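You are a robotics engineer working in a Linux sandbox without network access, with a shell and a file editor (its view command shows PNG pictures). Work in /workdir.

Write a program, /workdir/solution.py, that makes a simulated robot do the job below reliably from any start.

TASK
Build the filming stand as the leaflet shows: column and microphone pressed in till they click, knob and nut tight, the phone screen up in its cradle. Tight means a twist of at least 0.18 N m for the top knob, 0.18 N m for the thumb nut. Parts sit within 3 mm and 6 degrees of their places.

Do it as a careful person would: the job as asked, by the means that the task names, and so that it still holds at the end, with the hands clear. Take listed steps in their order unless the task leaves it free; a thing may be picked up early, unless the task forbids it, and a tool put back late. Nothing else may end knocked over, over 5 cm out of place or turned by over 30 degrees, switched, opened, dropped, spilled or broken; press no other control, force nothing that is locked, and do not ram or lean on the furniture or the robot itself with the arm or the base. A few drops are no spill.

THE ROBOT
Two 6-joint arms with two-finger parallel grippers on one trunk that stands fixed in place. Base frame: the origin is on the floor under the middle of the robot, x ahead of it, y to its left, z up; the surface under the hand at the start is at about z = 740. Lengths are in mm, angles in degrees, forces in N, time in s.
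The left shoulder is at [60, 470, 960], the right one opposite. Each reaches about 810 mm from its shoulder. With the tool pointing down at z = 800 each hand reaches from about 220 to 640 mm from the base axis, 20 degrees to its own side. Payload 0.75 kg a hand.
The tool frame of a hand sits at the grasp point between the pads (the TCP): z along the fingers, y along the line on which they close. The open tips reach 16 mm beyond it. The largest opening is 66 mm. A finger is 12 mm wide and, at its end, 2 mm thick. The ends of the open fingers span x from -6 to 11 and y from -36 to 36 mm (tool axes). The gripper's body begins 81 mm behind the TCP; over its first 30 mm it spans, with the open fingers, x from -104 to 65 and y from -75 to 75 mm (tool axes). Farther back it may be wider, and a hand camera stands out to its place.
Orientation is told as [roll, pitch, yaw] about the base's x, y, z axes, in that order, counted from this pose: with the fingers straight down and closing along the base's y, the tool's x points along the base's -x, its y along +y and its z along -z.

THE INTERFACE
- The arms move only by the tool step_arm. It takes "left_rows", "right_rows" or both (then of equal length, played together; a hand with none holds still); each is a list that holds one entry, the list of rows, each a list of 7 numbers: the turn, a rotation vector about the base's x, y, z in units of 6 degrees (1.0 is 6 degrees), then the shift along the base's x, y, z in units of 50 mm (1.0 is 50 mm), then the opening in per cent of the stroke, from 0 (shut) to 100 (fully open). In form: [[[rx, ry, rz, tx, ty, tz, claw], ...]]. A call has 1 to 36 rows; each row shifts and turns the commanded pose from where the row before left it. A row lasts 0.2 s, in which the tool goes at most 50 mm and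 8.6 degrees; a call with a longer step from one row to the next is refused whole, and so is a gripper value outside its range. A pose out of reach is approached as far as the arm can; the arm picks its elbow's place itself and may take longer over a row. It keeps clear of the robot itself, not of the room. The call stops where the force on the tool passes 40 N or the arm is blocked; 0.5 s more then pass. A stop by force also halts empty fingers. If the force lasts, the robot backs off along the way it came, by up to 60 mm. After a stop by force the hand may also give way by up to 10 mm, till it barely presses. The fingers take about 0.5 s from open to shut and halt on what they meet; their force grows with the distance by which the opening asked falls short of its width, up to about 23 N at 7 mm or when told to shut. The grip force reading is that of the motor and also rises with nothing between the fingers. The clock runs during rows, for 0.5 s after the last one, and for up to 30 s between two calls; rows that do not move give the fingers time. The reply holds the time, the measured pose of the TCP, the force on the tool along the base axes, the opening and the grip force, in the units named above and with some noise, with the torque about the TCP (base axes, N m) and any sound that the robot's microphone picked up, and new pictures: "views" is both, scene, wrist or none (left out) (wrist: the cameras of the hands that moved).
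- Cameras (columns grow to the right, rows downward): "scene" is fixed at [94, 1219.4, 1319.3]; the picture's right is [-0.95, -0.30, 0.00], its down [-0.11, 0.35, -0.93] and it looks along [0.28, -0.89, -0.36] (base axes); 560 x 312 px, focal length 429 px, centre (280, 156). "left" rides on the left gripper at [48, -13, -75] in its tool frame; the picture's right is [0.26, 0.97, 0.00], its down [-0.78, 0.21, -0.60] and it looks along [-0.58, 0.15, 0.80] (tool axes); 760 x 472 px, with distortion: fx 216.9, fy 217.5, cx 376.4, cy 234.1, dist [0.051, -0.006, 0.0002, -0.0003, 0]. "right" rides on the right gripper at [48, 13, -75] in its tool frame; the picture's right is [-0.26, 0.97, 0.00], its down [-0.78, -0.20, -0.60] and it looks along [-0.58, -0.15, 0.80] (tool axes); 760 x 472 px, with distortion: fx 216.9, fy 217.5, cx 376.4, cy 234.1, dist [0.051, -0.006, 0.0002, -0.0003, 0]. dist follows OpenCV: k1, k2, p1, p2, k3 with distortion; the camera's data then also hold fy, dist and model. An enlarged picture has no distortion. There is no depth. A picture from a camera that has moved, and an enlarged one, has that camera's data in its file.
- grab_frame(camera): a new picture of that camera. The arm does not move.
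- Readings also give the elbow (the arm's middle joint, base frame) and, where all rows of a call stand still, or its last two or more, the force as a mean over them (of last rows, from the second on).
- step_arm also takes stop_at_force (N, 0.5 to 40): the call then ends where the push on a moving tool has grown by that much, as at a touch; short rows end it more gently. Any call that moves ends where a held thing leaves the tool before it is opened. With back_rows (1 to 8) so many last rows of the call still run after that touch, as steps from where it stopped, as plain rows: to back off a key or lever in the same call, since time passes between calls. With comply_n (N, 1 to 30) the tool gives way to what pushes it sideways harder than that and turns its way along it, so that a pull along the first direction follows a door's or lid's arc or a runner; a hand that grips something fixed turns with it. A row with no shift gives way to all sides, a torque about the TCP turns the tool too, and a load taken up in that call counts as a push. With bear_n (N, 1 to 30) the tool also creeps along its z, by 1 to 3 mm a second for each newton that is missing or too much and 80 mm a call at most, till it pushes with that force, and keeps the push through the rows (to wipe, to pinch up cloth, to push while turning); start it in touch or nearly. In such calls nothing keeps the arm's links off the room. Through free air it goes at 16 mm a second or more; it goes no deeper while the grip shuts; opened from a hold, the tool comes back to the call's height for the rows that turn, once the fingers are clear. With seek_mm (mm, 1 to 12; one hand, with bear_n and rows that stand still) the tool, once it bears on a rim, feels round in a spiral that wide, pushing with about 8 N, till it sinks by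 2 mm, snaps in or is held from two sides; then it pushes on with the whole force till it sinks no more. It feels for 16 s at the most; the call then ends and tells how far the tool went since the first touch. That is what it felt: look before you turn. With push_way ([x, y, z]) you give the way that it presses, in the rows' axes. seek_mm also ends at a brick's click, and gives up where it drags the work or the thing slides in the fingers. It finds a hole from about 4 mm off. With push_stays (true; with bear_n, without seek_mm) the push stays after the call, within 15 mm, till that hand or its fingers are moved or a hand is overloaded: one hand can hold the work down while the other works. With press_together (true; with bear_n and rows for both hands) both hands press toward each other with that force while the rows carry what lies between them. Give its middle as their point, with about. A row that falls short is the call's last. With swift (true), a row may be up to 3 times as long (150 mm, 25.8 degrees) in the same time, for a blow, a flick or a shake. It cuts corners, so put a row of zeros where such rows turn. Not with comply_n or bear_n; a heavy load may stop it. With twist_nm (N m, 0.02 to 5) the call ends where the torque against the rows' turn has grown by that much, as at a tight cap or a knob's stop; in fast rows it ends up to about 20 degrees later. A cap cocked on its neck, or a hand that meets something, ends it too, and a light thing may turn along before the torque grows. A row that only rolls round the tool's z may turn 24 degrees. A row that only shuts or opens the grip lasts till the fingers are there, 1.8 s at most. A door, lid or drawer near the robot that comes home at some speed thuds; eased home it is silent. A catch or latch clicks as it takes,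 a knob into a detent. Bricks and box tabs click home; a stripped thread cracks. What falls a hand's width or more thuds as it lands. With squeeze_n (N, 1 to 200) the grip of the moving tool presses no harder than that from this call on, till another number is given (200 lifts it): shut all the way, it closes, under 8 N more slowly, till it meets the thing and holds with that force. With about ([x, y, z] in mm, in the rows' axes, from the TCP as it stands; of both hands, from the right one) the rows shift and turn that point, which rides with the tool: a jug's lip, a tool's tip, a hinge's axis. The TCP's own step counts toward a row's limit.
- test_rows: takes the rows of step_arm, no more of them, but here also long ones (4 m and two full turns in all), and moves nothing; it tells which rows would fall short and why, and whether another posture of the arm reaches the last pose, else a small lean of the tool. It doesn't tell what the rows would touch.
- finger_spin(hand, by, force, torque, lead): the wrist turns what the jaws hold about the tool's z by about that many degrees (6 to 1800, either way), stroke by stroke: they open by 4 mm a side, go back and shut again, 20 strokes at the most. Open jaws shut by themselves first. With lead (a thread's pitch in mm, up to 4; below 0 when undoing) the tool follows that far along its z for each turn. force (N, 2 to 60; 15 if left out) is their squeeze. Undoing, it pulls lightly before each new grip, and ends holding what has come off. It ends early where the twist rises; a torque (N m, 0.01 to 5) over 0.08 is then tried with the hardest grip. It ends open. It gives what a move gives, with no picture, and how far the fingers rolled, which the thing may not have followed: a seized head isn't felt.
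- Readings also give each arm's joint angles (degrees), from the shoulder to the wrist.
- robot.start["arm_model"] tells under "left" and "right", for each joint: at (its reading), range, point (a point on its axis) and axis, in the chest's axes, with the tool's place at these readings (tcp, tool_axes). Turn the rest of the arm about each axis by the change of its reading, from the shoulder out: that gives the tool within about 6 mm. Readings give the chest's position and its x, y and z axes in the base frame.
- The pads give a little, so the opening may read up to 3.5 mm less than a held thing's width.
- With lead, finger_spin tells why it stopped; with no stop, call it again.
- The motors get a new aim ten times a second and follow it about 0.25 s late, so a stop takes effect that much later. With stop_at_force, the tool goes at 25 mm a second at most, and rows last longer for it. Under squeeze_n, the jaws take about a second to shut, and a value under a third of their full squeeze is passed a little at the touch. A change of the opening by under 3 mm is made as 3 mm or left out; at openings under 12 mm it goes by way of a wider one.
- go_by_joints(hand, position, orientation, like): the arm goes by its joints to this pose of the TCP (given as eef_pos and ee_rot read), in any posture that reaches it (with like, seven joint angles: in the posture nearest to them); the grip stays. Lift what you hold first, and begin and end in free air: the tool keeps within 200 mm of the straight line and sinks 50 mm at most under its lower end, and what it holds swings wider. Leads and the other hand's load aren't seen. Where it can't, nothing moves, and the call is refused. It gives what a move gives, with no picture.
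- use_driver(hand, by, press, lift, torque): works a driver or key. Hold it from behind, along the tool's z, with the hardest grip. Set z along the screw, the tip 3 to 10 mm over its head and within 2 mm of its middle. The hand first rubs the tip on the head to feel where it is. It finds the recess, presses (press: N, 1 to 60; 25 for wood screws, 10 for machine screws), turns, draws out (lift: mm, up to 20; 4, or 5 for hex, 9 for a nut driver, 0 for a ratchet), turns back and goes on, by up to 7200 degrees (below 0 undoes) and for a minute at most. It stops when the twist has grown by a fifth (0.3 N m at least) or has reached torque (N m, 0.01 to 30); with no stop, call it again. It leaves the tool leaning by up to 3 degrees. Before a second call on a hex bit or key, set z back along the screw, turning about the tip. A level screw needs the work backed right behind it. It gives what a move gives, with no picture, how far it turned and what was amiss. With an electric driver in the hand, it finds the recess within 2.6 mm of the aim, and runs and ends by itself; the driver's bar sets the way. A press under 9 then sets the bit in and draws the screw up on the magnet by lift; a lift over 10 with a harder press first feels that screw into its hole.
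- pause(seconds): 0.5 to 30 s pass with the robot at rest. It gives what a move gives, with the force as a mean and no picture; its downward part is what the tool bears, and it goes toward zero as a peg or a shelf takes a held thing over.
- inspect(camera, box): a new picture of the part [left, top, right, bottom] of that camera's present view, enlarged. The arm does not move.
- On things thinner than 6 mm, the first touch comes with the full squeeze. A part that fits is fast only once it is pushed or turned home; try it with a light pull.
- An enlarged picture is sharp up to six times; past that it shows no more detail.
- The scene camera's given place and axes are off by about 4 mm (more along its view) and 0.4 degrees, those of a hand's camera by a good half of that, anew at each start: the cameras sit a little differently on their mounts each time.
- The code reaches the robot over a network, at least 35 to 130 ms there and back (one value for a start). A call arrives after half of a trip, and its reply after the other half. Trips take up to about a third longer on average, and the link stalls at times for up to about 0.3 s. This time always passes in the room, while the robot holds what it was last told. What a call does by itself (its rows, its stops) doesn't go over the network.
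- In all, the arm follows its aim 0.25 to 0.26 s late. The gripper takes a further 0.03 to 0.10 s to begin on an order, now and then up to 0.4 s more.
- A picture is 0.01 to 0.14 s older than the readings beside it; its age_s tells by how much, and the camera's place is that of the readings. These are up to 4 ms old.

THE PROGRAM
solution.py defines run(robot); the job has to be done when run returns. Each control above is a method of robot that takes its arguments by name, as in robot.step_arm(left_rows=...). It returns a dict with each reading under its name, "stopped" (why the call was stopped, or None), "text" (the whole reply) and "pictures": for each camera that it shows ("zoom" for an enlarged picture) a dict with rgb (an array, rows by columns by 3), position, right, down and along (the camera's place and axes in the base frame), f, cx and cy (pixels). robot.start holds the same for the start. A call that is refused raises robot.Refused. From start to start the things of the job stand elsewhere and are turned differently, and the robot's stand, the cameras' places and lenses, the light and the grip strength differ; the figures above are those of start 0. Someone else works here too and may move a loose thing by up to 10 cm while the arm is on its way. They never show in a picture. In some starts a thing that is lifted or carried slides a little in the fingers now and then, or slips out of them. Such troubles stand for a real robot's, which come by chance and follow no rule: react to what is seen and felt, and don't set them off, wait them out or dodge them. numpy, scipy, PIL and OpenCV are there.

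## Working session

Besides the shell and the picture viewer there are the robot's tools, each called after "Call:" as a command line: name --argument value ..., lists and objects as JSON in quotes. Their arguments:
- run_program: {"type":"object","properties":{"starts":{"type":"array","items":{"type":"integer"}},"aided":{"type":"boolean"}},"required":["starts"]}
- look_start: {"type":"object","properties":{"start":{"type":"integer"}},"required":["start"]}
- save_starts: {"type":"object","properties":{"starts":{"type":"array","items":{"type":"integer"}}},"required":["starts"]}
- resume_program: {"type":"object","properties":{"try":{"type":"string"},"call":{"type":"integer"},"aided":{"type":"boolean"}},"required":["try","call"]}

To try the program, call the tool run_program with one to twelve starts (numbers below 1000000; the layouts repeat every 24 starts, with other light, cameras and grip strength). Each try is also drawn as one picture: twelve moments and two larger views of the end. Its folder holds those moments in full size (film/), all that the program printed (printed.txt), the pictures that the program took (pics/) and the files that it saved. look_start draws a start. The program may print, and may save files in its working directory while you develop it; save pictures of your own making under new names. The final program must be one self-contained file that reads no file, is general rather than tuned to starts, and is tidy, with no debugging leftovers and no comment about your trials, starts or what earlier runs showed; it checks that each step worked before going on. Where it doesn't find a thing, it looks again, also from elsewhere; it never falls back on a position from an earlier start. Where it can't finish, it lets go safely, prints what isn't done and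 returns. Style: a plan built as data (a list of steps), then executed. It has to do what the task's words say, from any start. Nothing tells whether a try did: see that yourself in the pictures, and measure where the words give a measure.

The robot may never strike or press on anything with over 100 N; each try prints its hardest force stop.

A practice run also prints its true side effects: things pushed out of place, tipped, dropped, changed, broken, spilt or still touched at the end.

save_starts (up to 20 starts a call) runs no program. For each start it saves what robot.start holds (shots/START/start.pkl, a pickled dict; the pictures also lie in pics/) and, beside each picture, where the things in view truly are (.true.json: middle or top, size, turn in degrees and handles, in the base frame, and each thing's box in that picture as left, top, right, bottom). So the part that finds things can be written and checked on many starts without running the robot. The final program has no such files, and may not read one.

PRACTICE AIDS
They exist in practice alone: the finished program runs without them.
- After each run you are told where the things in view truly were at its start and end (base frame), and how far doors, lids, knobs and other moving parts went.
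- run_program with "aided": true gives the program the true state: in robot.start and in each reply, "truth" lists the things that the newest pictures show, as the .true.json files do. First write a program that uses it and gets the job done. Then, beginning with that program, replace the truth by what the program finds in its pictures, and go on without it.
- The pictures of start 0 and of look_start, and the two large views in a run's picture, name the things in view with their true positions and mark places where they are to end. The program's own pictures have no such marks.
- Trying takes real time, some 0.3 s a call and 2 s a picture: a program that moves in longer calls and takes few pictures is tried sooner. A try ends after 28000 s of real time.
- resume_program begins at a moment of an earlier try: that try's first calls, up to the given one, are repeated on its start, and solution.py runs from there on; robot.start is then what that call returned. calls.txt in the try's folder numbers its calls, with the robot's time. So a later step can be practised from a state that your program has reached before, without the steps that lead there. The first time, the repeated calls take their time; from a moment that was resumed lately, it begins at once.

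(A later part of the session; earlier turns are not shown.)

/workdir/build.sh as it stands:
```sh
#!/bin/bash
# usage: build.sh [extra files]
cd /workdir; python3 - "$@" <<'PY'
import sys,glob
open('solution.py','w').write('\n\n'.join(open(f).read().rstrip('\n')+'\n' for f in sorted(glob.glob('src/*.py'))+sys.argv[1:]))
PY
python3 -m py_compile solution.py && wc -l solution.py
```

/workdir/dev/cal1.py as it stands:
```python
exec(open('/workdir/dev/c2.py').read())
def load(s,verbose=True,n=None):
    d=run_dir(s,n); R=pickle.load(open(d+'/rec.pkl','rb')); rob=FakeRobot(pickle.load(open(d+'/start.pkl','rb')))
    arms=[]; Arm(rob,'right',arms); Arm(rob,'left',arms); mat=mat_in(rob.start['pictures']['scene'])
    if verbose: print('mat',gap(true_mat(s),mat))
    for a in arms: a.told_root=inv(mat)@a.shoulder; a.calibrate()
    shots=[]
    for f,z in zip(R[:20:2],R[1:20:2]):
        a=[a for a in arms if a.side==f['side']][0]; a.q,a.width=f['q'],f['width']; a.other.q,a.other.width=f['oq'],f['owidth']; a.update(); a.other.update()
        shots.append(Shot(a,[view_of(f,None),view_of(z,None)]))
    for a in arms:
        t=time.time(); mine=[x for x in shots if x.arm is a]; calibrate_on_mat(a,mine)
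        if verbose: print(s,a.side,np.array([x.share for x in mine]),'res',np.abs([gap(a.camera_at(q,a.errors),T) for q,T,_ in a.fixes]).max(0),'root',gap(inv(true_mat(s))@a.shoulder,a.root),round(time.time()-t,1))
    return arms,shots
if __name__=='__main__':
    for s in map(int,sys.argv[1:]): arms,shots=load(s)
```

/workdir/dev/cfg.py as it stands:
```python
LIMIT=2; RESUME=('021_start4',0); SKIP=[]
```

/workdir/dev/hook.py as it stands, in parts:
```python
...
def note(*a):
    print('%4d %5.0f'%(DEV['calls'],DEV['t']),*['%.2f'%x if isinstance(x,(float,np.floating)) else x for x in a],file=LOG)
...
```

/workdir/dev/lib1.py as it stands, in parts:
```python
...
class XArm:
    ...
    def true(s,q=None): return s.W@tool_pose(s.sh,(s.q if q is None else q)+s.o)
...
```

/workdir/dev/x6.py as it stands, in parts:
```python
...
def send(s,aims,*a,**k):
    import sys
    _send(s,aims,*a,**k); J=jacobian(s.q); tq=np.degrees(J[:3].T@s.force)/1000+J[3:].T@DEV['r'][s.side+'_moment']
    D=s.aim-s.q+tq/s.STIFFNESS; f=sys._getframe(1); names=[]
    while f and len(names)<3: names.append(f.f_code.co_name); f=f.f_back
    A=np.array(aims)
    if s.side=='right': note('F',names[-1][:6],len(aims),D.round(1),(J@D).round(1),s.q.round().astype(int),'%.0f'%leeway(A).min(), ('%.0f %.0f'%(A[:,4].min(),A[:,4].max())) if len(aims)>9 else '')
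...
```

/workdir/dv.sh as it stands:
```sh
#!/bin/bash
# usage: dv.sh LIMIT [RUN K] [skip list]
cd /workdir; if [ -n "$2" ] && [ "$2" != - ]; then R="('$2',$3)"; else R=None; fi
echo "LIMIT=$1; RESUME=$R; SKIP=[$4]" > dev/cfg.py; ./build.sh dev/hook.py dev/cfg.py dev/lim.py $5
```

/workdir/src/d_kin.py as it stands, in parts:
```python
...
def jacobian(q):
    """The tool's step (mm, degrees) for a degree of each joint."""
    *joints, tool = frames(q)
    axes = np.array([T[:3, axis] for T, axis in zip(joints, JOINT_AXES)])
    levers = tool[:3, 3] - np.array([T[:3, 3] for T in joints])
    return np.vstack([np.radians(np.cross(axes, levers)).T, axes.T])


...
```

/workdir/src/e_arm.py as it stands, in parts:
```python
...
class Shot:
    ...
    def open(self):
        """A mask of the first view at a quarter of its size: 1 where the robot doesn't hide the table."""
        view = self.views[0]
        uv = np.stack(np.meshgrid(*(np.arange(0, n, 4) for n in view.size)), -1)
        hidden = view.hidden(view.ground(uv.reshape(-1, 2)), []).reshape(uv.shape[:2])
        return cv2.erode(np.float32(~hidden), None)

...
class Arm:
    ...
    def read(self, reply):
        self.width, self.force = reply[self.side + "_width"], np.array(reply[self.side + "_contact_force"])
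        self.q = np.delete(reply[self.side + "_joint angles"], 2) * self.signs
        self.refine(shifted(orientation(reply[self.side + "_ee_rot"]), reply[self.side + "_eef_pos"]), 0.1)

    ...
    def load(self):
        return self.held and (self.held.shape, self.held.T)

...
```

```bash
cd /workdir && cat src/j_scout.py src/k_fitting.py src/l_builder.py src/m_plan.py
```

```text
# ---------------------------------------------------------------------------
# Looking
# ---------------------------------------------------------------------------
PARKED = np.array([-20.0, -20.0, 105.0, 0.0, 90.0, 0.0])
# Where the right hand looks over its half of the table from: x, y, azimuth and tilt (the left one's are mirrored)
LOOKOUTS = [(-120, -260, 0, 12), (-20, -400, 75, 15), (30, -300, 140, 0), (-40, -140, -70, 5), (-150, -150, 35, 25)]
HAND_DOUBT, SEAT_DOUBT = (1.5, 1.5, 1.5, 0.25, 0.25, 0.25), (0.3, 0.3, 0.5, 0.4, 0.4, 0.8)
BASE_DOUBT, GRIP_DOUBT = (1.5, 1.5, 0.1, 0.03, 0.03, 0.6), (2, 0.6, 2, 1.5, 3, 1.5)


class Scout:
    """Keeps the room's picture of the world true."""

    def __init__(self, robot, room):
        self.robot, self.room, self.seats = robot, room, {}

    def park(self, arm):
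        if np.abs(arm.q - PARKED).max() > 3:
            self.room.travel(arm, PARKED, Arm.STROKE)

    def shoot(self, arm):
        whole = arm.picture()
        return Shot(arm, [whole, arm.picture(whole.ground(np.array([(190, 10), (570, 250)])))])

    def sweep(self, arm):
        """Shots of the arm's half of the table from all its lookouts."""
        shots = []
        for x, y, azimuth, tilt in LOOKOUTS:
            T = shifted(aimed(azimuth * arm.sign, tilt), (x, y * arm.sign, 280))
            inward = unit((arm.root[:3, 3] - T[:3, 3]) * (1, 1, 0))
            q = arm.joints(shifted(T, np.outer(np.arange(0, 300, 10), inward)))
            q[:, 4:] = q[:, 4:].clip(JOINT_LOW[4:] + 5, JOINT_HIGH[4:] - 5)
            room = clearance(arm.movers(np.nan_to_num(q), Arm.STROKE), self.room.obstacles() + arm.other.bodies, 30)
            costs = strain(q) + np.arange(len(q)) + crowding(room, 15, 30, 5)
            if np.isfinite(costs.min()):
                with suppress(Trouble):
                    self.room.travel(arm, q[costs.argmin()], Arm.STROKE)
                    shots.append(self.shoot(arm))
        self.park(arm)
        return shots

    def survey(self):
        """Finds the mat, calibrates the arms on it and finds the parts."""
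        room, mat = self.room, mat_in(self.robot.start["pictures"]["scene"])
        for arm in room.arms:
            arm.sync()
        if mat is None:
            raise Trouble("the mat is nowhere to be seen")
        for arm in room.arms:
            arm.told_root = inv(mat) @ arm.shoulder
            arm.calibrate()
        room.locate_stand()
        shots = []
        for arm in room.arms:
            for _ in range(3):
                own = self.sweep(arm)
                if calibrate_on_mat(arm, own) >= 3:
                    break
            else:
                raise Trouble(f"the {arm.side} camera doesn't show the mat clearly")
            shots += own
        room.locate_stand()
        room.things = []
        self.stock_up(shots)
        room.built = [body for body in room.things if body.name == "base"]

    def stock_up(self, shots):
        """Seeks in these shots the things that are not known yet."""
        things = self.room.things
        search = Search(shots, things)
        for kind in KINDS:
            for _ in range(max(1, sum(step.part == kind and step.action == "fit" for step in PLAN)) - sum(body.name == kind for body in things)):
                things += filter(None, [search.find(kind)])

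    def look_at(self, arm, part):
        """Measures a standing part afresh; returns whether it is still about where it was."""
        view, before = arm.picture(apply(part.world, part.shape.hull * 1.15)), part.T
        share, count = fit([view], [part], {part: (3, 3, 1, 1, 1, 3)}, self.room.things, (5, 3, 1.5, 1))[part]
        self.last = share, count, gap(before, part.T)
        if share > 0.4 and count > 20:
            return True
        part.T = before
        return False

    def look_at_load(self, arm, radii=(4, 2, 1)):
        part = arm.held
        view = arm.picture(apply(part.world, part.shape.hull * 1.1))
        return fit([view], [part], {part: GRIP_DOUBT}, self.room.things, radii)[part]

    def study(self, arms, host, mouth, span, radii=(3, 1.5, 0.8)):
        """Measures, by the cameras of these arms, how the held part lies to its host around the mouth."""
        room, base = self.room, self.room.built[0]
        held = [arm.held for arm in arms if arm.held]
        points = mouth + span * np.vstack([circle(1, -0.5, n=8), circle(1, 1, n=8)])
        views = [arm.picture(points) for arm in arms] + [arm.picture() for arm in arms if len(arms) == 1]
        free = {base: BASE_DOUBT, **{arm.hand: HAND_DOUBT for arm in arms}, **{part: GRIP_DOUBT for part in held}}
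        near = [body for body in room.built if body.shape.distance(apply(inv(body.world), mouth[None]), 200)[0] < 2 * span]
        free.update({body: SEAT_DOUBT for body in set(host.chain() + near) - {base}})
        scores = fit(views, held + near, free, room.things, radii, self.seats)
        for arm in arms:
            arm.keep_trim()
        return scores
# ---------------------------------------------------------------------------
# Bringing a held part into its seat
# ---------------------------------------------------------------------------
class Fitting:
    """A held part over its seat. Heights count from the seat; offsets and leans are in the host's axes."""

    def __init__(self, scout, step, host, hold):
        self.scout, self.step, self.host, self.hold = scout, step, host, hold
        self.arm, self.part, self.watchers = hold.arm, hold.arm.held, [hold.arm]
        period = KINDS[step.part][1]
        turned = yaw_of(inv(hold.grasp @ self.part.T))
        self.seat = pose(step.seat, spin(2, wrap(turned, period) - turned if period else -turned))

    def tool_at(self, height, offset=0 * Z, lean=0 * Z):
        return self.host.world @ nudged(self.seat, np.append(height * Z + offset, lean)) @ inv(self.part.T)

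    @property
    def miss(self):
        return gap(self.seat, inv(self.host.world) @ self.part.world)

    @property
    def height(self):
        return self.miss[2]

    @property
    def mouth(self):
        return apply(self.host.world @ self.seat, (self.step.gate + self.step.clear) / 2 * Z)

    def post_watcher(self):
        """Brings the other arm's camera to where it sees the seat from the side."""
        room, arm, hold = self.scout.room, self.arm, self.hold
        points = self.mouth + np.vstack([circle(self.step.span / 3, z, n=6) for z in (2, 12)])
        sight = unit(self.mouth - (self.tool_at(self.step.clear + 5) @ arm.camera.T)[:3, 3])
        q = room.vantage(arm.other, points, [body for body in room.standing if body is not self.host],
                         arm.movers(hold.postures, hold.opening), sight)
        if q is not None:
            if np.abs(q - arm.other.q).max() > 0.5:
                arm.other.trim = np.eye(4)
                room.travel(arm.other, q, Arm.STROKE)
            self.watchers = room.arms

    def study(self, radii=(3, 1.5, 0.8)):
        return self.scout.study(self.watchers, self.host, self.mouth, self.step.span, radii)

    def move(self, *stations):
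        """Goes in touch through these stations (height, offset, lean), a millimetre or two a row."""
        tools = [self.arm.hand.T] + [self.tool_at(*station) for station in stations]
        counts = [int(max(norm(step[:3]) / 2, norm(step[3:]) / 1.5)) + 1 for step in map(gap, tools, tools[1:])]
        path = self.arm.joints(np.vstack(list(map(between, tools, tools[1:], counts))))
        if leeway(path).min() < -4:
            raise Trouble(f"the {self.arm.side} arm can't reach that far")
        self.arm.follow(path, free=False)

    def bearings(self):
        """The ways in which the part may lean, the easiest first."""
        room, step = self.scout.room, self.step
        ways = spin(2, step.bearings)[:, :3, 0]
        q = self.arm.joints(np.array([self.tool_at(step.gate, 0 * Z, LEAN * np.cross(Z, way)) for way in ways]))
        space = clearance(self.arm.movers(np.nan_to_num(q), self.arm.width), room.obstacles(), 10)
        costs = np.minimum(strain(q), 30) + crowding(space, 0, 10, 20) + np.where(leeway(q) > -2, 0, np.inf)
        return [ways[i] for i in np.argsort(costs) if np.isfinite(costs[i])]

    def drop_in(self, offset):
        gate = self.step.gate
        self.arm.settle(self.tool_at(gate + 1.5 + 2.2 * (self.step.clear > gate), offset), 0.4, 3)
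        self.move((gate - 6, offset))

    def lean_in(self, way):
        """Leans the part so that its low side dips past the rim, draws that side to the wall and rights the part."""
        gate, girth, lean = self.step.gate, self.step.girth, LEAN * np.cross(Z, way)
        draw, dip = np.sign(girth) * way, abs(girth) * np.radians(LEAN)
        slack = np.clip(abs(girth) / 3, 1.1, 2.5)
        self.arm.settle(self.tool_at(gate + dip + 1.5, -slack * draw, lean), 0.5, 3)
        self.move((gate - 3, -slack * draw, lean))
        note("dipped", self.miss, gate)
        self.move((gate - 3, 3 * draw, lean))
        note("drawn", self.miss)
        self.move((gate - 4, 2.5 * draw), (gate - 7, 0 * Z))

    def enter(self):
        step, arm = self.step, self.arm
        ways = self.bearings()
        for attempt in range(10):
            if attempt:
                arm.glide(self.tool_at(step.gate + 6), 4, free=False)
                self.study()
            if ways and (attempt % 3 != 0 if step.chamfered else attempt % 3 != 2):
                way = ways.pop(0)
                ways.append(way)
                arm.glide(self.tool_at(step.gate + 8, 0 * Z, LEAN * np.cross(Z, way)), 4)
                self.lean_in(way)
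            else:
                way = None
                self.drop_in(0.25 * np.sqrt(attempt) * spin(2, 137.5 * attempt)[:3, 0])
            note("enter", attempt, way, "sank", step.gate - self.height, self.miss)
            if self.height < step.gate - 2.2:
                return
        raise Trouble(f"the {step.part} doesn't go in")

    def slide(self):
        """Lowers the part to where it is let go, rocking it where it sticks."""
        end, stride, stalls = self.hold.drop + self.step.proud, 6.0, 0
        while self.height > end + 1 and stalls <= self.step.rocks:
            start = self.height
            level = max(start - stride, end - 3)
            if stride < 6:
                ways = spin(2, 90 * np.arange(4))[:, :3, 0]
                self.move(*[(level, 0.7 * way, (0.6 + stalls / 5) * np.cross(Z, way)) for way in ways], (level,))
            else:
                self.arm.glide(self.tool_at(level), 5, free=False)
            note("slide", stride, level, self.miss)
            stuck = start - self.height < (start - level) / 2
            stride, stalls = (5.0, stalls + 1) if stuck else (min(2 * stride, 18), stalls)
# ---------------------------------------------------------------------------
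# Handling
# ---------------------------------------------------------------------------
class Builder:
    def __init__(self, robot):
        arms = []
        for side in ("right", "left"):
            Arm(robot, side, arms)
        self.room = Room(arms)
        self.scout = Scout(robot, self.room)

    def built(self, kind):
        return next(body for body in self.room.built if body.name == kind)

    def choose(self, step):
        """The part for a step, the holds of its next leg and whether that leg ends in its seat."""
        room, seat, options = self.room, self.built(step.host).world @ pose(step.seat), []
        parts = [body for body in room.things if body.name == step.part and body not in room.built]
        seats = [Holds(room, arm, parts[0], seat, step.clear + 20, drop) for arm in room.arms for drop in {0, step.drop}]
        for part in parts:
            picks = [Holds(room, arm, part, part.world, LIFT) for arm in room.arms]
            options += [(*best_carry(a, b), part, True) for a in picks for b in seats if a.arm is b.arm]
            if min(option[0] for option in options) > 130:
                cost, holds = best_detour(part, picks, seats, room, room)
                options.append((cost + 40, holds, part, False))
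        _, holds, part, final = min(options, key=lambda option: option[0])
        if holds is None:
            raise Trouble(f"no hand can bring the {step.part} to its place")
        return part, holds, final

    def approach(self, hold, goal, opening=None):
        """Takes the tool of a hold to a pose, with the other arm out of its way."""
        arm, q = hold.arm, hold.arm.joints(goal)
        if leeway(q) < -4:
            raise Trouble(f"the {arm.side} arm can't reach that far")
        postures = np.vstack([hold.postures, np.linspace(arm.q, q, 6)])
        if clearance(arm.movers(postures, Arm.STROKE, arm.load), arm.other.bodies, 40).min() < 25:
            self.scout.park(arm.other)
        self.room.travel(arm, q, opening)

    def reach_for(self, part, hold):
        """Brings the open fingers round a part."""
        arm = hold.arm
        arm.trim = np.eye(4)
        self.approach(hold, shifted(part.world @ hold.grasp, BACK_OFF * hold.way), hold.opening)
        if part in self.room.built:
            self.scout.study([arm], part, apply(part.world @ hold.grasp, PINCH), 45)
        elif not self.scout.look_at(arm, part):
            raise Trouble(f"the {part.name} is not where it was")
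        goal = part.world @ hold.grasp
        arm.glide(shifted(goal, 22 * hold.way), 10)
        arm.glide(shifted(goal, 8 * hold.way), 6)
        arm.glide(goal, 4)
        if norm(apply(arm.hand.T, PINCH) - apply(goal, PINCH)) > 1:
            arm.settle(goal, 0.8, 2, hold.way)

    def pick(self, part, hold):
        arm = hold.arm
        self.reach_for(part, hold)
        goal = part.world @ hold.grasp
        seen = apply(inv(arm.hand.T), goal[:3, 3])
        arm.grip(0)
        if abs(arm.width - hold.width) > 4:
            raise Trouble(f"the {part.name} is not between the fingers")
        part.parent, part.T, arm.held = arm.hand, shifted(inv(hold.grasp), seen * (1, 0, 1)), part
        arm.lag_spread[:, 0, 0] += 0.1 ** 2
        arm.glide(shifted(arm.hand.T, LIFT * Z), 8)
        return self.scout.look_at_load(arm)

    def let_go(self, hold):
        arm, part = hold.arm, hold.arm.held
        arm.aim = arm.q + arm.lag[:, 0]
        arm.send([arm.aim])
        part.attach(None)
        arm.held = None
        arm.grip(hold.opening)
        arm.lag_spread[:, 0, 0] += 0.1 ** 2
        arm.glide(shifted(arm.hand.T, BACK_OFF * hold.way), 8)
        arm.trim = np.eye(4)

    def set_down(self, hold):
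        arm, part = hold.arm, hold.arm.held
        self.approach(hold, shifted(hold.part.T @ inv(part.T), LIFT * Z))
        self.scout.look_at_load(arm)
        goal = hold.part.T @ inv(part.T)
        arm.glide(shifted(goal, 8 * Z), 8)
        arm.glide(shifted(goal, -3 * Z), 3, free=False)
        self.let_go(hold)
        part.T = hold.part.T
        self.scout.look_at(arm, part)

    def fit_in(self, step, hold):
        room, arm, part = self.room, hold.arm, hold.arm.held
        fitting = Fitting(self.scout, step, self.built(step.host), hold)
        self.approach(hold, fitting.tool_at(step.clear + 20))
        fitting.post_watcher()
        fitting.study((5, 3, 1.5, 0.8))
        arm.glide(fitting.tool_at(step.clear + 6), 5)
        fitting.study()
        if step.clear > step.gate:
            arm.glide(fitting.tool_at(step.gate + 6), 5)
        fitting.enter()
        fitting.slide()
        self.let_go(hold)
        part.parent, part.T = fitting.host, fitting.seat
        self.scout.seats[part] = fitting.seat
        room.built.append(part)
        self.scout.study(fitting.watchers, part, apply(part.world, part.shape.middle), step.span)
        note("seated", gap(fitting.seat, part.T))

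    def press(self, step):
        """Takes a part by its neck and presses it down, harder and harder, till it clicks."""
        part = self.built(step.part)
        grasps = grasps_of(part.name, True)
        options = [best_carry(Holds(self.room, arm, part, part.world, 0, grasps=grasps)) for arm in self.room.arms]
        _, (hold,) = min(options, key=lambda option: option[0])
        note("press hold", desc(hold), apply(hold.grasp, PINCH))
        arm = hold.arm
        self.reach_for(part, hold)
        arm.grip(0)
        arm.glide(shifted(arm.hand.T, -6 * Z * (hold.width == 0)), 2, free=False)
        start, direction, clicks = arm.hand.T, np.sign(arm.push(arm.q, -Z)), arm.clicks
        for force in range(4, 32, 3):
            sunk = apply(arm.hand.T, PINCH) - apply(start, PINCH)
            q = arm.joints(shifted(start, Z * sunk))
            pushes = np.vstack([circle(2, -force, n=4), -force * Z])
            arm.send([q + arm.lag[:, 0] + direction * arm.lag[:, 1] + arm.push(q, push) for push in pushes])
            note("press", force, apply(arm.hand.T, PINCH) - apply(start, PINCH), gap(start, arm.hand.T)[3:], arm.force, arm.width)
            J=jacobian(arm.q); R=np.eye(3); tq=np.degrees(J[:3].T@arm.force)/1000+J[3:].T@DEV['r'][arm.side+'_moment']; note('    d',arm.aim-arm.q,'tq',tq,'q',arm.q)
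            if arm.clicks > clicks or sunk[2] < -10 or norm(arm.force) > 32:
                break
        arm.send(np.linspace(arm.aim, arm.q + arm.lag[:, 0], 4)[1:])
        arm.grip(hold.opening)
        arm.glide(shifted(arm.hand.T, BACK_OFF * hold.way), 8)

    def carry_out(self, step):
        getattr(self, step.action)(step)

    def fit(self, step):
        for _ in range(3):
            part, (first, last), final = self.choose(step)
            self.pick(part, first)
            if final:
                return self.fit_in(step, last)
            self.set_down(last)
# ---------------------------------------------------------------------------
# The plan
# ---------------------------------------------------------------------------
LEAN = 7.0
CORNERS, ALL_ROUND, SIDES = (45, 135, 225, 315), tuple(range(0, 360, 45)), (90, 270)


@dataclass
class Step:
    """An action with a part. To fit it is to bring it to its seat, a place in its host's frame.

    Coming down, it is free till clear mm over its seat and is guided from gate mm on. girth is half the width of the
    peg that it puts in (below 0: of the hole that it puts over a peg). It may be let go drop mm over its seat."""
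    action: str
    part: str
    host: str = ""
    seat: tuple = ()
    gate: float = 0.0
    clear: float = 0.0
    girth: float = 0.0
    bearings: tuple = ALL_ROUND
    chamfered: bool = True
    drop: float = 0.0
    proud: float = 0.0
    rocks: int = 2
    span: float = 42.0


PLAN = [
    Step("fit", "column", "base", (*COLUMN_AT, 14), 27.6, 27.6, 14, CORNERS, False, proud=2.5),
    Step("press", "column"),
    Step("fit", "microphone", "base", (*MIC_AT, 15.8), 13.8, 13.8, 3, chamfered=False, proud=2.5),
    Step("press", "microphone"),
    Step("fit", "short spacer", "column", (0, 0, 33.8), 159.4, 184, -14, CORNERS, drop=45),
    Step("fit", "yoke", "column", (0, 0, 88.8), 104.4, 129, -14, CORNERS, rocks=8),
    Step("fit", "long spacer", "column", (0, 0, 104.8), 88.4, 113, -14, CORNERS, drop=35),
    Step("fit", "boom", "column", (0, 0, 179.8), 13.4, 38, -14, CORNERS, rocks=5),
    Step("fit", "washer", "column", (0, 0, 195.8), 21.9, 21.9, -4, drop=9),
    Step("fit", "knob", "column", (0, 0, 204.8), 12.9, 12.9, -4),
    Step("tighten", "knob"),
    Step("fit", "lamp", "yoke", (LAMP_HOLE[0], -LAMP_HOLE[1], -8), 23.7, 23.7, 14.5, chamfered=False),
    Step("fit", "lamp", "yoke", (*LAMP_HOLE, -8), 23.7, 23.7, 14.5, chamfered=False),
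    Step("fit", "weight", "boom", (BOOM_STUD, 0, 15.8), 40.2, 40.2, -4, drop=27),
    Step("fit", "weight", "boom", (BOOM_STUD, 0, 27.8), 28.2, 28.2, -4, drop=15),
    Step("fit", "nut", "boom", (BOOM_STUD, 0, 39.8), 16.2, 16.2, -4),
    Step("tighten", "nut"),
    Step("fit", "cradle", "boom", (CRADLE_AT, 0, 15.8), 5.7, 5.7, -4, SIDES, span=70),
    Step("fit", "phone", "cradle", (0, 0, 7.4), 6.9, 6.9, 25, (0, 180), span=70),
]


def run(robot):
    builder = Builder(robot)
    builder.scout.survey()
    for step in PLAN:
        builder.carry_out(step)
```

```bash
cd /workdir && cat dev/hook.py dev/lim.py dev/fs.py dev/p1.py dev/prep.py; ls runs | tail -30; ls start0/pics; ls shots
```

```text
# ---- dev hooks
import pickle,time,traceback,os
from PIL import Image
np.set_printoptions(precision=2,suppress=True,linewidth=200)
LOG=open('log.txt','w',buffering=1); DEV=dict(calls=0,t=0,n=0,t0=time.time(),fits=[],views=[])
def note(*a):
    print('%4d %5.0f'%(DEV['calls'],DEV['t']),*['%.2f'%x if isinstance(x,(float,np.floating)) else x for x in a],file=LOG)
class Spy:
    def __init__(s,r): s._r=r; s.start=r.start; s.Refused=r.Refused
    def __getattr__(s,n):
        def f(**k):
            DEV['calls']+=1; r=getattr(s._r,n)(**k); DEV['t']=r.get('time_s',DEV['t']); DEV['r']=r
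            if n not in('inspect','grab_frame'):
                import re
                t=[l for l in re.sub(r"(left|right) joints allow a turn about the tool's z of: \[.*?\]|stops so far: \d+, the hardest at \d+ N","",r['text']).split('\n') if l.strip() and not l.startswith(('left_','right_','chest','time_s'))]
                if t: note('  >',*t)
            return r
        return f
def overlay(view,bodies,hiders,gamma=.7):
    im=(255*(view.rgb/255.)**gamma).astype(np.uint8)
    for t in traces_of([view],bodies,hiders,1):
        for q,m in zip(t.misses()[1],t.matched()): cv2.circle(im,(int(q[0]*16),int(q[1]*16)),13,(0,255,0) if m else (255,0,0),-1,cv2.LINE_AA,4)
    return im[::-1,::-1] if view.camera.world[2,1]>0 else im
def freeze(views,bodies,free,hiders,radii,priors):
    ids={}
    def enc(b):
        if b is None: return None
        if id(b) not in ids:
            ids[id(b)]=[len(ids),None]; ids[id(b)][1]=(b.name,b.T.copy(),enc(b.parent),None if b.shape is None else float(b.shape.hull[:,1].mean()) if b.shape.corners else 0)
        return ids[id(b)][0]
    d=dict(views=[(cv2.imencode('.png',v.rgb)[1],v.f,v.centre,v.k,enc(v.camera),[enc(b) for b in v.blinders]) for v in views],bodies=[enc(b) for b in bodies],free={enc(b):s for b,s in free.items()},hiders=[enc(b) for b in hiders],radii=radii,priors={enc(b):T for b,T in (priors or {}).items()})
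    d['nodes']=dict(ids.values()); return d
_fit=fit
def fit(views,bodies,free,hiders,radii=(4,2,1),priors=None):
    import sys
    who=sys._getframe(1).f_code.co_name
    if who in('rate','calibrate_on_mat'): return _fit(views,bodies,free,hiders,radii,priors)
    before={b:b.T for b in free}; DEV['n']+=1; os.makedirs('fits',exist_ok=True)
    pickle.dump(freeze(views,bodies,free,hiders,radii,priors),open('fits/%03d.pkl'%DEV['n'],'wb'))
    r=_fit(views,bodies,free,hiders,radii,priors)
    note('fit%03d'%DEV['n'],who,' '.join('%s %.2f/%d'%(b.name[:6],*s) for b,s in r.items()),'|',' '.join('%s%s'%(b.name[:6],gap(T,b.T).round(1)) for b,T in before.items() if np.abs(gap(T,b.T)).max()>.25))
    if views:
        ims=[overlay(v,bodies,hiders) for v in views]; h=min(i.shape[0] for i in ims)
        Image.fromarray(np.hstack([i[:h] for i in ims])).save('fits/%03d.jpg'%DEV['n'],quality=88)
    return r
def desc(h):
    T=h.arm.frames(h.postures[0])[-1]; return '%s%.0f%s%s az%.0f c%.0f'%(h.arm.side[0],180-tilt_of(T),'u' if T[2,0]<0 else '^','d' if h.drop else '',np.degrees(np.arctan2(T[1,2],T[0,2])),h.cost)
def spy(cls,name,show):
    f=getattr(cls,name)
    def g(*a,**k):
        r=f(*a,**k); note(name,*show(r,*a,**k)); return r
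    setattr(cls,name,g)
spy(Builder,'choose',lambda r,s,step,*a,**k:('=====',step.part,r[0].place.round(),desc(r[1][0]),'|',desc(r[1][1]),apply(r[1][0].grasp,PINCH).round(),r[2]))
spy(Arm,'grip',lambda r,s,o:(o,s.width))
spy(Scout,'stock_up',lambda r,s,shots:[' '.join('%s%s'%(b.name[:5],b.place.round().astype(int)) for b in s.room.things)])
_init=Trouble.__init__
def _tinit(s,*a): _init(s,*a); note('TROUBLE',*a)
Trouble.__init__=_tinit
_run=run
def run(robot):
    try: _run(Spy(robot))
    except Exception: traceback.print_exc(file=LOG); print(traceback.format_exc()[-300:])
    note('real',time.time()-DEV['t0'])

def save_state(b,name):
    B=b.room.things; ix=lambda x: None if x is None else B.index(x) if x in B else -1-[a.hand for a in b.room.arms].index(x)
    pickle.dump(dict(start=DEV['start'],calls=DEV['calls'],arms=[{k:getattr(a,k) for k in('told_root','errors','fixes','trim','lag','lag_spread','aim','opening')}|dict(held=ix(a.held)) for a in b.room.arms],
        things=[(x.name,x.T,ix(x.parent)) for x in B],built=[ix(x) for x in b.room.built],seats={ix(x):T for x,T in b.scout.seats.items()}),open(name,'wb'))
def load_state(robot,path):
    d=pickle.load(open(path,'rb')); now=robot.start; robot.start=DEV['start']=d['start']; b=Builder(robot); DEV['calls']=d['calls']
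    B=b.room.things=[Body(n,SHAPES[n],T) for n,T,_ in d['things']]; ob=lambda i: None if i is None else B[i] if i>=0 else b.room.arms[-1-i].hand
    for x,(_,_,p) in zip(B,d['things']): x.parent=ob(p)
    b.room.built=[B[i] for i in d['built']]; b.scout.seats={B[i]:T for i,T in d['seats'].items()}
    for a,s in zip(b.room.arms,d['arms']):
        a.__dict__.update(s); a.held=ob(s['held']); a.calibrate(); a.trim=s['trim']; a.read(now)
    b.room.locate_stand(); return b
def _run(robot):
    DEV['start']=dict(robot.start)
    if RESUME: builder=load_state(robot,'/workdir/runs/%s/state_%d.pkl'%RESUME)
    else: builder=Builder(robot); builder.scout.survey()
    for k in range(RESUME[1] if RESUME else 0,LIMIT):
        save_state(builder,'state_%d.pkl'%k); note('STATE',k)
        if k not in SKIP: builder.carry_out(PLAN[k])
    save_state(builder,'state_%d.pkl'%LIMIT); note('STATE',LIMIT)
import sys,cv2,numpy as np
# fs.py RUN n n n ... [cols] : tile fit overlays
run=sys.argv[1]; ims=[]
for a in sys.argv[2:]:
    im=cv2.imread(f'/workdir/runs/{run}/fits/{int(a):03d}.jpg') if a.isdigit() else cv2.imread(f'/workdir/runs/{run}/{a}')
    ims+=[im[:,:im.shape[1]//2],im[:,im.shape[1]//2:]] if im.shape[1]>1200 and a.isdigit() else [im]
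ims=[cv2.resize(i,(570,354),interpolation=cv2.INTER_AREA) for i in ims]
while len(ims)%2: ims.append(0*ims[0])
cv2.imwrite('/workdir/dev/sheet.png',np.vstack([np.hstack(ims[i:i+2]) for i in range(0,len(ims),2)]))
exec(open('/workdir/dev/prep.py').read())
import copy
def desc(h): 
    T=h.arm.frames(h.postures[0])[-1]; return '%s%.0f%s%s:%.0f'%(h.arm.side[0],180-tilt_of(T),'u' if T[2,0]<0 else '^','d' if h.drop else '',h.cost)
for s in map(int,sys.argv[1:]):
    arms,shots=cached(s); room=Room(arms); room.locate_stand()
    room.things=[Body(n,SHAPES[n],T) for n,T in pickle.load(open(f'/workdir/dev/found_{s}.pkl','rb'))]
    if s==7: [b for b in room.things if b.name=='column'][0].T=pose((100,-165,4))
    built={'base':room.things[0]}; done=room.built=[room.things[0]]; out=[]; t0=time.time()
    for st in PLAN:
        seat=built[st.host].world@pose(st.seat); txt=st.part[:5]+':'
        for leg in range(3):
            t=time.time(); res=[]
            for part in [b for b in room.things if b.name==st.part and b not in done]:
                picks=[Holds(room,a,part,part.world,40) for a in arms]; seats=[Holds(room,a,part,seat,st.clear+20,d) for a in arms for d in {0,st.drop}]
                res+=[(*best_carry(p,q),part,True,picks,seats) for p in picks for q in seats if p.arm is q.arm]
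            c,h,part,direct,picks,seats=min(res,key=lambda r:r[0])
            if c>130:
                c2,h2=best_detour(part,picks,seats,room,room)
                if c2+40<c: c,h,direct=c2,h2,False
            if h is None: txt+='NONE'+str([(x.arm.side[0],round(min(999,x.costs.min()))) for x in picks+seats]); break
            txt+='%.0f[%s|%s](%.0fs)'%(c,desc(h[0]),desc(h[1]),time.time()-t)
            if direct: break
            part.T=h[1].part.T; txt+=str(part.place.round())
        if leg or c>100: out.append(txt)
        part.T=seat; built[st.part]=part; done.append(part)
    print(s,'\n  '.join(out).replace('. ',' ').replace('.]',']'),round(time.time()-t0),flush=True)
exec(open('/workdir/dev/cal1.py').read().split("if __name__")[0])
import re
def cached(s):
    f=f'/workdir/dev/cache_{s}.pkl'
    if not os.path.exists(f):
        arms,shots=load(s,False)
        pickle.dump(([(a.told_root,a.errors,a.fixes) for a in arms],[(x.camera.T,0) for x in shots]),open(f,'wb'))
    A,S=pickle.load(open(f,'rb'))
    d=run_dir(s); R=pickle.load(open(d+'/rec.pkl','rb')); rob=FakeRobot(pickle.load(open(d+'/start.pkl','rb')))
    arms=[]; Arm(rob,'right',arms); Arm(rob,'left',arms); shots=[]
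    for a,(r,e,fx) in zip(arms,A): a.told_root,a.errors,a.fixes=r,e,fx; a.calibrate()
    for f,z,(T,B) in zip(R[:20:2],R[1:20:2],S):
        a=[a for a in arms if a.side==f['side']][0]; a.q,a.width=f['q'],f['width']; a.other.q,a.other.width=f['oq'],f['owidth']; a.update(); a.other.update()
        shots.append(Shot(a,[view_of(f,None),view_of(z,None)])); shots[-1].camera.T=T
    return arms,shots
def true_parts(s):
    M=inv(true_mat(s)); out=[]
    for t in truth_things(s):
        n=NAMES[t['name']]; out.append((n,apply(M,t['centre']),t['yaw']+90,t['tilt']))
    return out
007_start0
008_start0
009_start0
010_start0
011_start0
012_start0
013_start0
014_start0
014_start1
015_start4
016_start0
016_start1
016_start13
016_start5
016_start7
016_start8
016_start9
017_start4
018_start4
019_start0
019_start4
019_start5
020_start0
021_start4
021_start5
021_start9
022_start4
023_start4
024_start0
025_start4
000_left.json
000_left.png
000_right.json
000_right.png
000_scene.json
000_scene.png
0
1
10
11
12
13
2
3
4
5
6
7
8
9
```

View /workdir/start0/pics/000_scene.png

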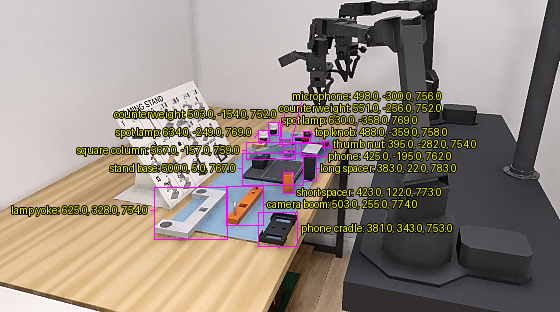

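```bash
cd /workdir && ls dev/*.png | head -30; ls runs/019_start0; python3 -c "
import json;d=json.load(open('shots/0/pics/000_scene.true.json'));print(json.dumps(d)[:3500])"
```

```text
dev/leaf_a.png
dev/leaf_b.png
dev/leaf_b2.png
dev/scenes.png
dev/sheet.png
calls.txt
film
film.png
fits
log.txt
pics
printed.txt
solution.py
state_0.pkl
state_1.pkl
state_2.pkl
state_3.pkl
state_4.pkl
state_5.pkl
state_6.pkl
state_7.pkl
{"time_s": 0.0, "things": [{"name": "short spacer", "centre": [423.0, 122.0, 773.0], "size": [30.0, 30.0, 55.0], "yaw": -163.0, "tilt": 0, "foot_top_z": [746.0, 801.0], "box": [283, 172, 293, 193]}, {"name": "long spacer", "centre": [383.0, 22.0, 783.0], "size": [30.0, 30.0, 75.0], "yaw": -8.0, "tilt": 0, "foot_top_z": [746.0, 821.0], "box": [303, 154, 316, 181]}, {"name": "lamp yoke", "centre": [625.0, 328.0, 754.0], "size": [234.0, 92.0, 16.0], "yaw": 90.0, "tilt": 0, "foot_top_z": [746.0, 762.0], "box": [154, 187, 227, 239]}, {"name": "spot lamp", "centre": [634.0, -249.0, 769.0], "size": [40.0, 40.0, 46.0], "yaw": -109.0, "tilt": 0, "foot_top_z": [746.0, 792.0], "box": [258, 130, 269, 141]}, {"name": "spot lamp", "centre": [630.0, -358.0, 769.0], "size": [40.0, 40.0, 46.0], "yaw": -91.0, "tilt": 0, "foot_top_z": [746.0, 792.0], "box": [268, 122, 278, 135]}, {"name": "camera boom", "centre": [503.0, 255.0, 774.0], "size": [32.0, 190.0, 56.0], "yaw": 0.0, "tilt": 0, "foot_top_z": [746.0, 801.0], "box": [226, 186, 263, 225]}, {"name": "thick washer", "centre": [544.0, -369.0, 750.0], "size": [30.0, 29.0, 9.0], "yaw": 93.0, "tilt": 0, "foot_top_z": [746.0, 755.0]}, {"name": "counterweight", "centre": [503.0, -154.0, 752.0], "size": [42.0, 40.0, 12.0], "yaw": 10.0, "tilt": 0, "foot_top_z": [746.0, 758.0], "box": [283, 150, 295, 157]}, {"name": "counterweight",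 "centre": [551.0, -256.0, 752.0], "size": [42.0, 40.0, 12.0], "yaw": -65.0, "tilt": 0, "foot_top_z": [746.0, 758.0], "box": [279, 139, 290, 144]}, {"name": "phone cradle", "centre": [381.0, 343.0, 753.0], "size": [125.0, 63.0, 15.0], "yaw": 91.0, "tilt": 0, "foot_top_z": [746.0, 761.0], "box": [258, 212, 297, 246]}, {"name": "phone", "centre": [425.0, -195.0, 762.0], "size": [118.0, 56.0, 9.0], "yaw": -90.0, "tilt": 0, "foot_top_z": [758.0, 767.0], "box": [301, 142, 324, 156]}, {"name": "square column", "centre": [567.0, -157.0, 759.0], "size": [30.0, 30.0, 218.0], "yaw": -122.0, "tilt": 92, "foot_top_z": [740.0, 777.0], "box": [246, 142, 295, 159]}, {"name": "top knob", "centre": [488.0, -359.0, 758.0], "size": [32.0, 31.0, 24.0], "yaw": -180.0, "tilt": 0, "foot_top_z": [746.0, 770.0], "box": [303, 131, 311, 137]}, {"name": "thumb nut", "centre": [395.0, -282.0, 754.0], "size": [26.0, 25.0, 16.0], "yaw": 101.0, "tilt": 0, "foot_top_z": [746.0, 762.0], "box": [322, 141, 329, 147]}, {"name": "microphone", "centre": [498.0, -300.0, 756.0], "size": [23.0, 23.0, 74.0], "yaw": -12.0, "tilt": 83, "foot_top_z": [740.0, 772.0], "box": [292, 137, 310, 143]}, {"name": "stand base", "centre": [500.0, 5.0, 767.0], "size": [170.0, 170.0, 42.0], "yaw": -90.0, "tilt": 0, "foot_top_z": [746.0, 788.0], "box": [242, 153, 303, 185]}]}
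```

View /workdir/dev/leaf_b2.png

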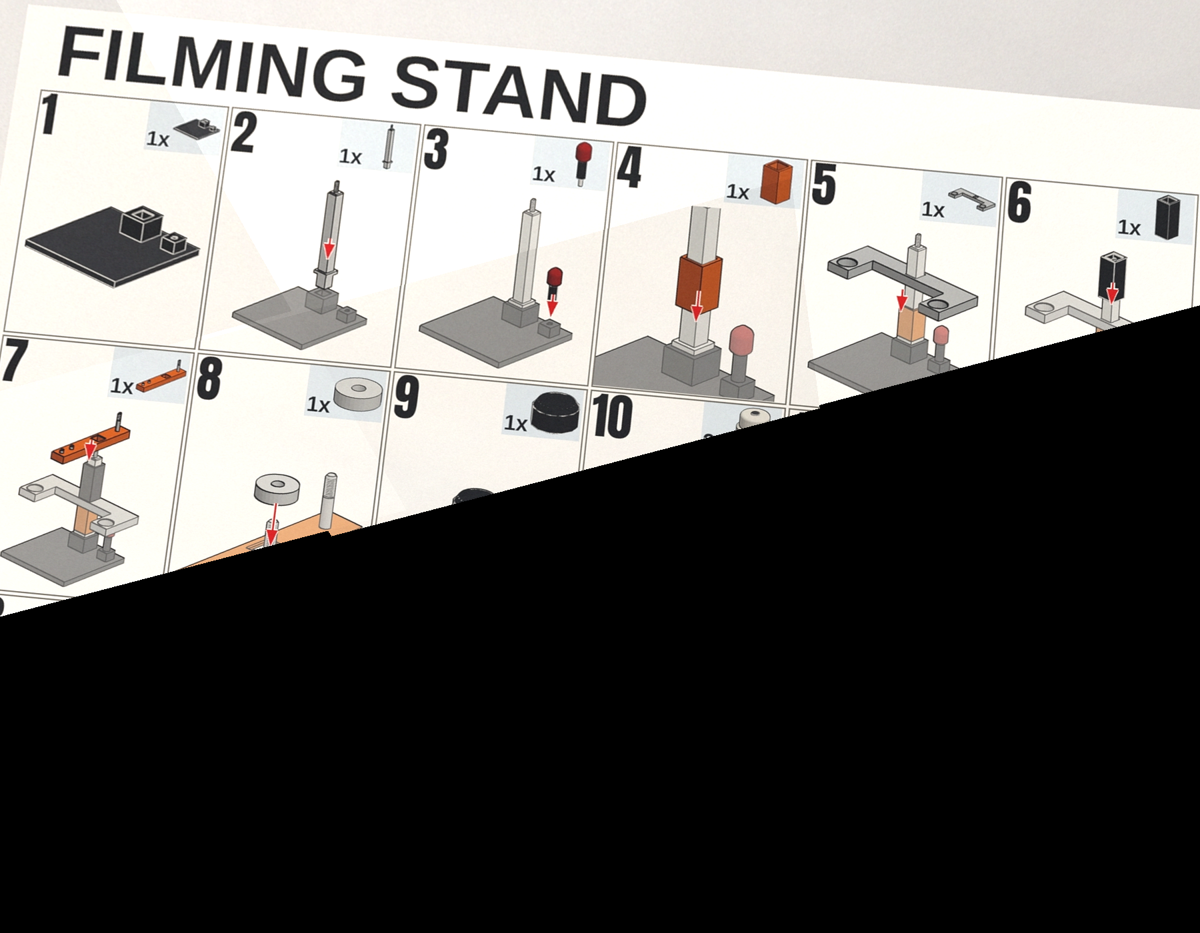

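```bash
cd /workdir && python3 - <<'E'
s=open('src/l_builder.py').read()
s=s.replace("""        arm.aim = arm.q + arm.lag[:, 0]
        arm.send([arm.aim])
""","""        arm.send([arm.q + arm.lag[:, 0]])
""")
s=s.replace("""            J=jacobian(arm.q); R=np.eye(3); tq=np.degrees(J[:3].T@arm.force)/1000+J[3:].T@DEV['r'][arm.side+'_moment']; note('    d',arm.aim-arm.q,'tq',tq,'q',arm.q)
""","")
open('src/l_builder.py','w').write(s)
E
./dv.sh 10
```

```text
2106 solution.py
```

```bash
cd /workdir && ./dv.sh 9
```

```text
2106 solution.py
```

Call:
run_program --starts '[0,4,5,13]'

```text
start 0: the program ran to its end; ended at 680 s after 400 calls; force stops 0; side effects: none; picture: runs/026_start0/film.png
truly, at the start (base frame, mm): short spacer middle [423.0, 122.0, 773.0], turned -163.0 degrees; long spacer middle [383.0, 22.0, 783.0], turned -8.0 degrees; lamp yoke middle [625.0, 328.0, 754.0], turned 90.0 degrees; spot lamp middle [634.0, -249.0, 769.0], turned -109.0 degrees; spot lamp middle [630.0, -358.0, 769.0], turned -91.0 degrees; camera boom middle [503.0, 255.0, 774.0], turned 0.0 degrees; thick washer middle [544.0, -369.0, 750.0], turned 93.0 degrees; counterweight middle [503.0, -154.0, 752.0], turned 10.0 degrees; counterweight middle [551.0, -256.0, 752.0], turned -65.0 degrees; phone cradle middle [381.0, 343.0, 753.0], turned 91.0 degrees; phone middle [425.0, -195.0, 762.0], turned -90.0 degrees; square column middle [567.0, -157.0, 759.0], turned -122.0 degrees; top knob middle [488.0, -359.0, 758.0], turned -180.0 degrees; thumb nut middle [395.0, -282.0, 754.0], turned 101.0 degrees; microphone middle [498.0, -300.0, 756.0], turned -12.0 degrees; stand base middle [500.0, 5.0, 767.0], turned -90.0 degrees
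truly, at the end (base frame, mm): short spacer middle [555.0, 6.0, 822.0], turned -91.0 degrees; long spacer middle [555.0, 5.0, 903.0], turned -1.0 degrees; lamp yoke middle [527.0, 6.0, 858.0], turned -92.0 degrees; camera boom middle [534.0, 6.0, 968.0], turned -91.0 degrees; thick washer middle [556.0, 6.0, 962.0], turned 18.0 degrees; counterweight middle [503.0, -154.0, 752.0], turned 10.0 degrees; counterweight middle [551.0, -256.0, 752.0], turned -65.0 degrees; phone cradle middle [381.0, 343.0, 753.0], turned 91.0 degrees; phone middle [425.0, -195.0, 762.0], turned -90.0 degrees; square column middle [556.0, 5.0, 869.0], turned 179.0 degrees; top knob middle [488.0, -359.0, 758.0], turned -180.0 degrees; thumb nut middle [395.0, -282.0, 754.0], turned 100.0 degrees; stand base middle [501.0, 5.0, 767.0], turned -90.0 degrees; blue parts board middle [515.0, 5.0, 759.0], turned -90.0 degrees; stand leaflet middle [789.0, 110.0, 873.0], turned -91.0 degrees

start 4: the program ran to its end; ended at 549 s after 328 calls; force stops 0; side effects: none; picture: runs/026_start4/film.png
truly, at the start (base frame, mm): short spacer middle [334.0, 139.0, 773.0], turned 156.0 degrees; long spacer middle [443.0, 343.0, 783.0], turned -41.0 degrees; lamp yoke middle [585.0, 303.0, 754.0], turned 57.0 degrees; spot lamp middle [584.0, -289.0, 769.0], turned 24.0 degrees; spot lamp middle [534.0, -433.0, 769.0], turned 117.0 degrees; camera boom middle [453.0, 205.0, 774.0], turned 0.0 degrees; thick washer middle [514.0, -342.0, 750.0], turned -3.0 degrees; counterweight middle [518.0, -203.0, 752.0], turned 8.0 degrees; counterweight middle [512.0, -290.0, 752.0], turned -93.0 degrees; phone cradle middle [331.0, 285.0, 753.0], turned 104.0 degrees; phone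 middle [375.0, -245.0, 762.0], turned -90.0 degrees; square column middle [598.0, -371.0, 758.0], turned -36.0 degrees; top knob middle [452.0, -377.0, 758.0], turned -141.0 degrees; thumb nut middle [448.0, -208.0, 754.0], turned -92.0 degrees; microphone middle [281.0, -398.0, 750.0], turned 18.0 degrees; stand base middle [450.0, -45.0, 767.0], turned -90.0 degrees
truly, at the end (base frame, mm): short spacer middle [506.0, -46.0, 822.0], turned 180.0 degrees; long spacer middle [506.0, -46.0, 903.0], turned 0.0 degrees; lamp yoke middle [505.0, -75.0, 858.0], turned -1.0 degrees; spot lamp middle [584.0, -289.0, 769.0], turned 24.0 degrees; spot lamp middle [534.0, -433.0, 769.0], turned 117.0 degrees; camera boom middle [506.0, -67.0, 968.0], turned 0.0 degrees; thick washer middle [506.0, -46.0, 962.0], turned 10.0 degrees; counterweight middle [518.0, -203.0, 752.0], turned 8.0 degrees; phone cradle middle [331.0, 285.0, 753.0], turned 104.0 degrees; phone middle [375.0, -245.0, 762.0], turned -90.0 degrees; square column middle [506.0, -46.0, 869.0], turned -90.0 degrees; top knob middle [452.0, -377.0, 758.0], turned -141.0 degrees; thumb nut middle [448.0, -208.0, 754.0], turned -92.0 degrees; microphone middle [506.0, -108.0, 799.0], turned 61.0 degrees; stand base middle [451.0, -46.0, 767.0], turned -90.0 degrees; blue parts board middle [465.0, -45.0, 759.0], turned -90.0 degrees

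start 5: the program ran to its end; ended at 629 s after 354 calls; force stops 0; side effects: none; picture: runs/026_start5/film.png
truly, at the start (base frame, mm): short spacer middle [374.0, 70.0, 773.0], turned 76.0 degrees; long spacer middle [366.0, -52.0, 783.0], turned -90.0 degrees; lamp yoke middle [579.0, 403.0, 754.0], turned 89.0 degrees; spot lamp middle [601.0, -178.0, 769.0], turned 124.0 degrees; spot lamp middle [533.0, -265.0, 769.0], turned -66.0 degrees; camera boom middle [503.0, 305.0, 774.0], turned 0.0 degrees; thick washer middle [637.0, -327.0, 750.0], turned 88.0 degrees; counterweight middle [525.0, -100.0, 752.0], turned -90.0 degrees; counterweight middle [525.0, -175.0, 752.0], turned -90.0 degrees; phone cradle middle [371.0, 224.0, 753.0], turned 93.0 degrees; phone middle [425.0, -145.0, 762.0], turned -90.0 degrees; square column middle [665.0, -161.0, 757.0], turned 17.0 degrees; top knob middle [384.0, -257.0, 758.0], turned 94.0 degrees; thumb nut middle [374.0, -334.0, 754.0], turned -124.0 degrees; microphone middle [476.0, -296.0, 756.0], turned -76.0 degrees; stand base middle [500.0, 55.0, 767.0], turned -90.0 degrees
truly, at the end (base frame, mm): short spacer middle [556.0, 54.0, 822.0], turned 89.0 degrees; long spacer middle [557.0, 54.0, 903.0], turned -1.0 degrees; lamp yoke middle [528.0, 54.0, 858.0], turned -90.0 degrees; spot lamp middle [599.0, -175.0, 769.0], turned 126.0 degrees; spot lamp middle [534.0, -266.0, 769.0], turned -66.0 degrees; camera boom middle [535.0, 54.0, 968.0], turned -90.0 degrees; thick washer middle [556.0, 54.0, 962.0], turned 48.0 degrees; counterweight middle [526.0, -101.0, 752.0], turned -90.0 degrees; counterweight middle [526.0, -176.0, 752.0], turned -90.0 degrees; phone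 cradle middle [372.0, 223.0, 753.0], turned 93.0 degrees; phone middle [426.0, -146.0, 762.0], turned -90.0 degrees; square column middle [556.0, 54.0, 869.0], turned 180.0 degrees; top knob middle [385.0, -258.0, 758.0], turned 94.0 degrees; thumb nut middle [375.0, -335.0, 754.0], turned -124.0 degrees; microphone middle [556.0, -8.0, 799.0], turned 169.0 degrees; stand base middle [501.0, 54.0, 767.0], turned -90.0 degrees

start 13: the program ran to its end; ended at 189 s after 99 calls; force stops 0; side effects: rig column is still touched; picture: runs/026_start13/film.png
truly, at the start (base frame, mm): short spacer middle [465.0, 205.0, 773.0], turned -90.0 degrees; long spacer middle [425.0, -55.0, 783.0], turned -7.0 degrees; lamp yoke middle [668.0, 258.0, 754.0], turned 90.0 degrees; spot lamp middle [701.0, -217.0, 769.0], turned 152.0 degrees; spot lamp middle [654.0, -368.0, 769.0], turned 119.0 degrees; camera boom middle [553.0, 255.0, 774.0], turned 0.0 degrees; thick washer middle [575.0, -295.0, 750.0], turned -90.0 degrees; counterweight middle [579.0, -163.0, 752.0], turned -127.0 degrees; counterweight middle [575.0, -225.0, 752.0], turned -90.0 degrees; phone cradle middle [443.0, 411.0, 753.0], turned 117.0 degrees; phone middle [475.0, -195.0, 762.0], turned -90.0 degrees; square column middle [440.0, -370.0, 756.0], turned -54.0 degrees; top knob middle [630.0, -280.0, 758.0], turned -82.0 degrees; thumb nut middle [439.0, -293.0, 754.0], turned 67.0 degrees; microphone middle [517.0, -293.0, 756.0], turned 11.0 degrees; stand base middle [550.0, 5.0, 767.0], turned -90.0 degrees
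truly, at the end (base frame, mm): short spacer middle [465.0, 205.0, 773.0], turned -90.0 degrees; long spacer middle [425.0, -55.0, 783.0], turned -7.0 degrees; lamp yoke middle [668.0, 258.0, 754.0], turned 90.0 degrees; spot lamp middle [701.0, -217.0, 769.0], turned 152.0 degrees; spot lamp middle [654.0, -368.0, 769.0], turned 119.0 degrees; camera boom middle [553.0, 255.0, 774.0], turned 0.0 degrees; thick washer middle [575.0, -295.0, 750.0], turned -90.0 degrees; counterweight middle [579.0, -163.0, 752.0], turned -127.0 degrees; counterweight middle [575.0, -225.0, 752.0], turned -90.0 degrees; phone cradle middle [443.0, 411.0, 753.0], turned 117.0 degrees; phone middle [475.0, -195.0, 762.0], turned -90.0 degrees; square column middle [604.0, -6.0, 897.0], turned -177.0 degrees; top knob middle [630.0, -280.0, 758.0], turned -82.0 degrees; thumb nut middle [439.0, -293.0, 754.0], turned 67.0 degrees; microphone middle [518.0, -295.0, 756.0], turned -39.0 degrees; stand base middle [550.0, 12.0, 767.0], turned -87.0 degrees
  File "solution.py", line 1772, in lean_in
    self.move((gate - 3, -slack * draw, lean))
    ~~~~~~~~~^^^^^^^^^^^^^^^^^^^^^^^^^^^^^^^^^
  File "solution.py", line 1749, in move
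    raise Trouble(f"the {self.arm.side} arm can't reach that far")
<run_path>.Trouble: the left arm can't reach that far
```

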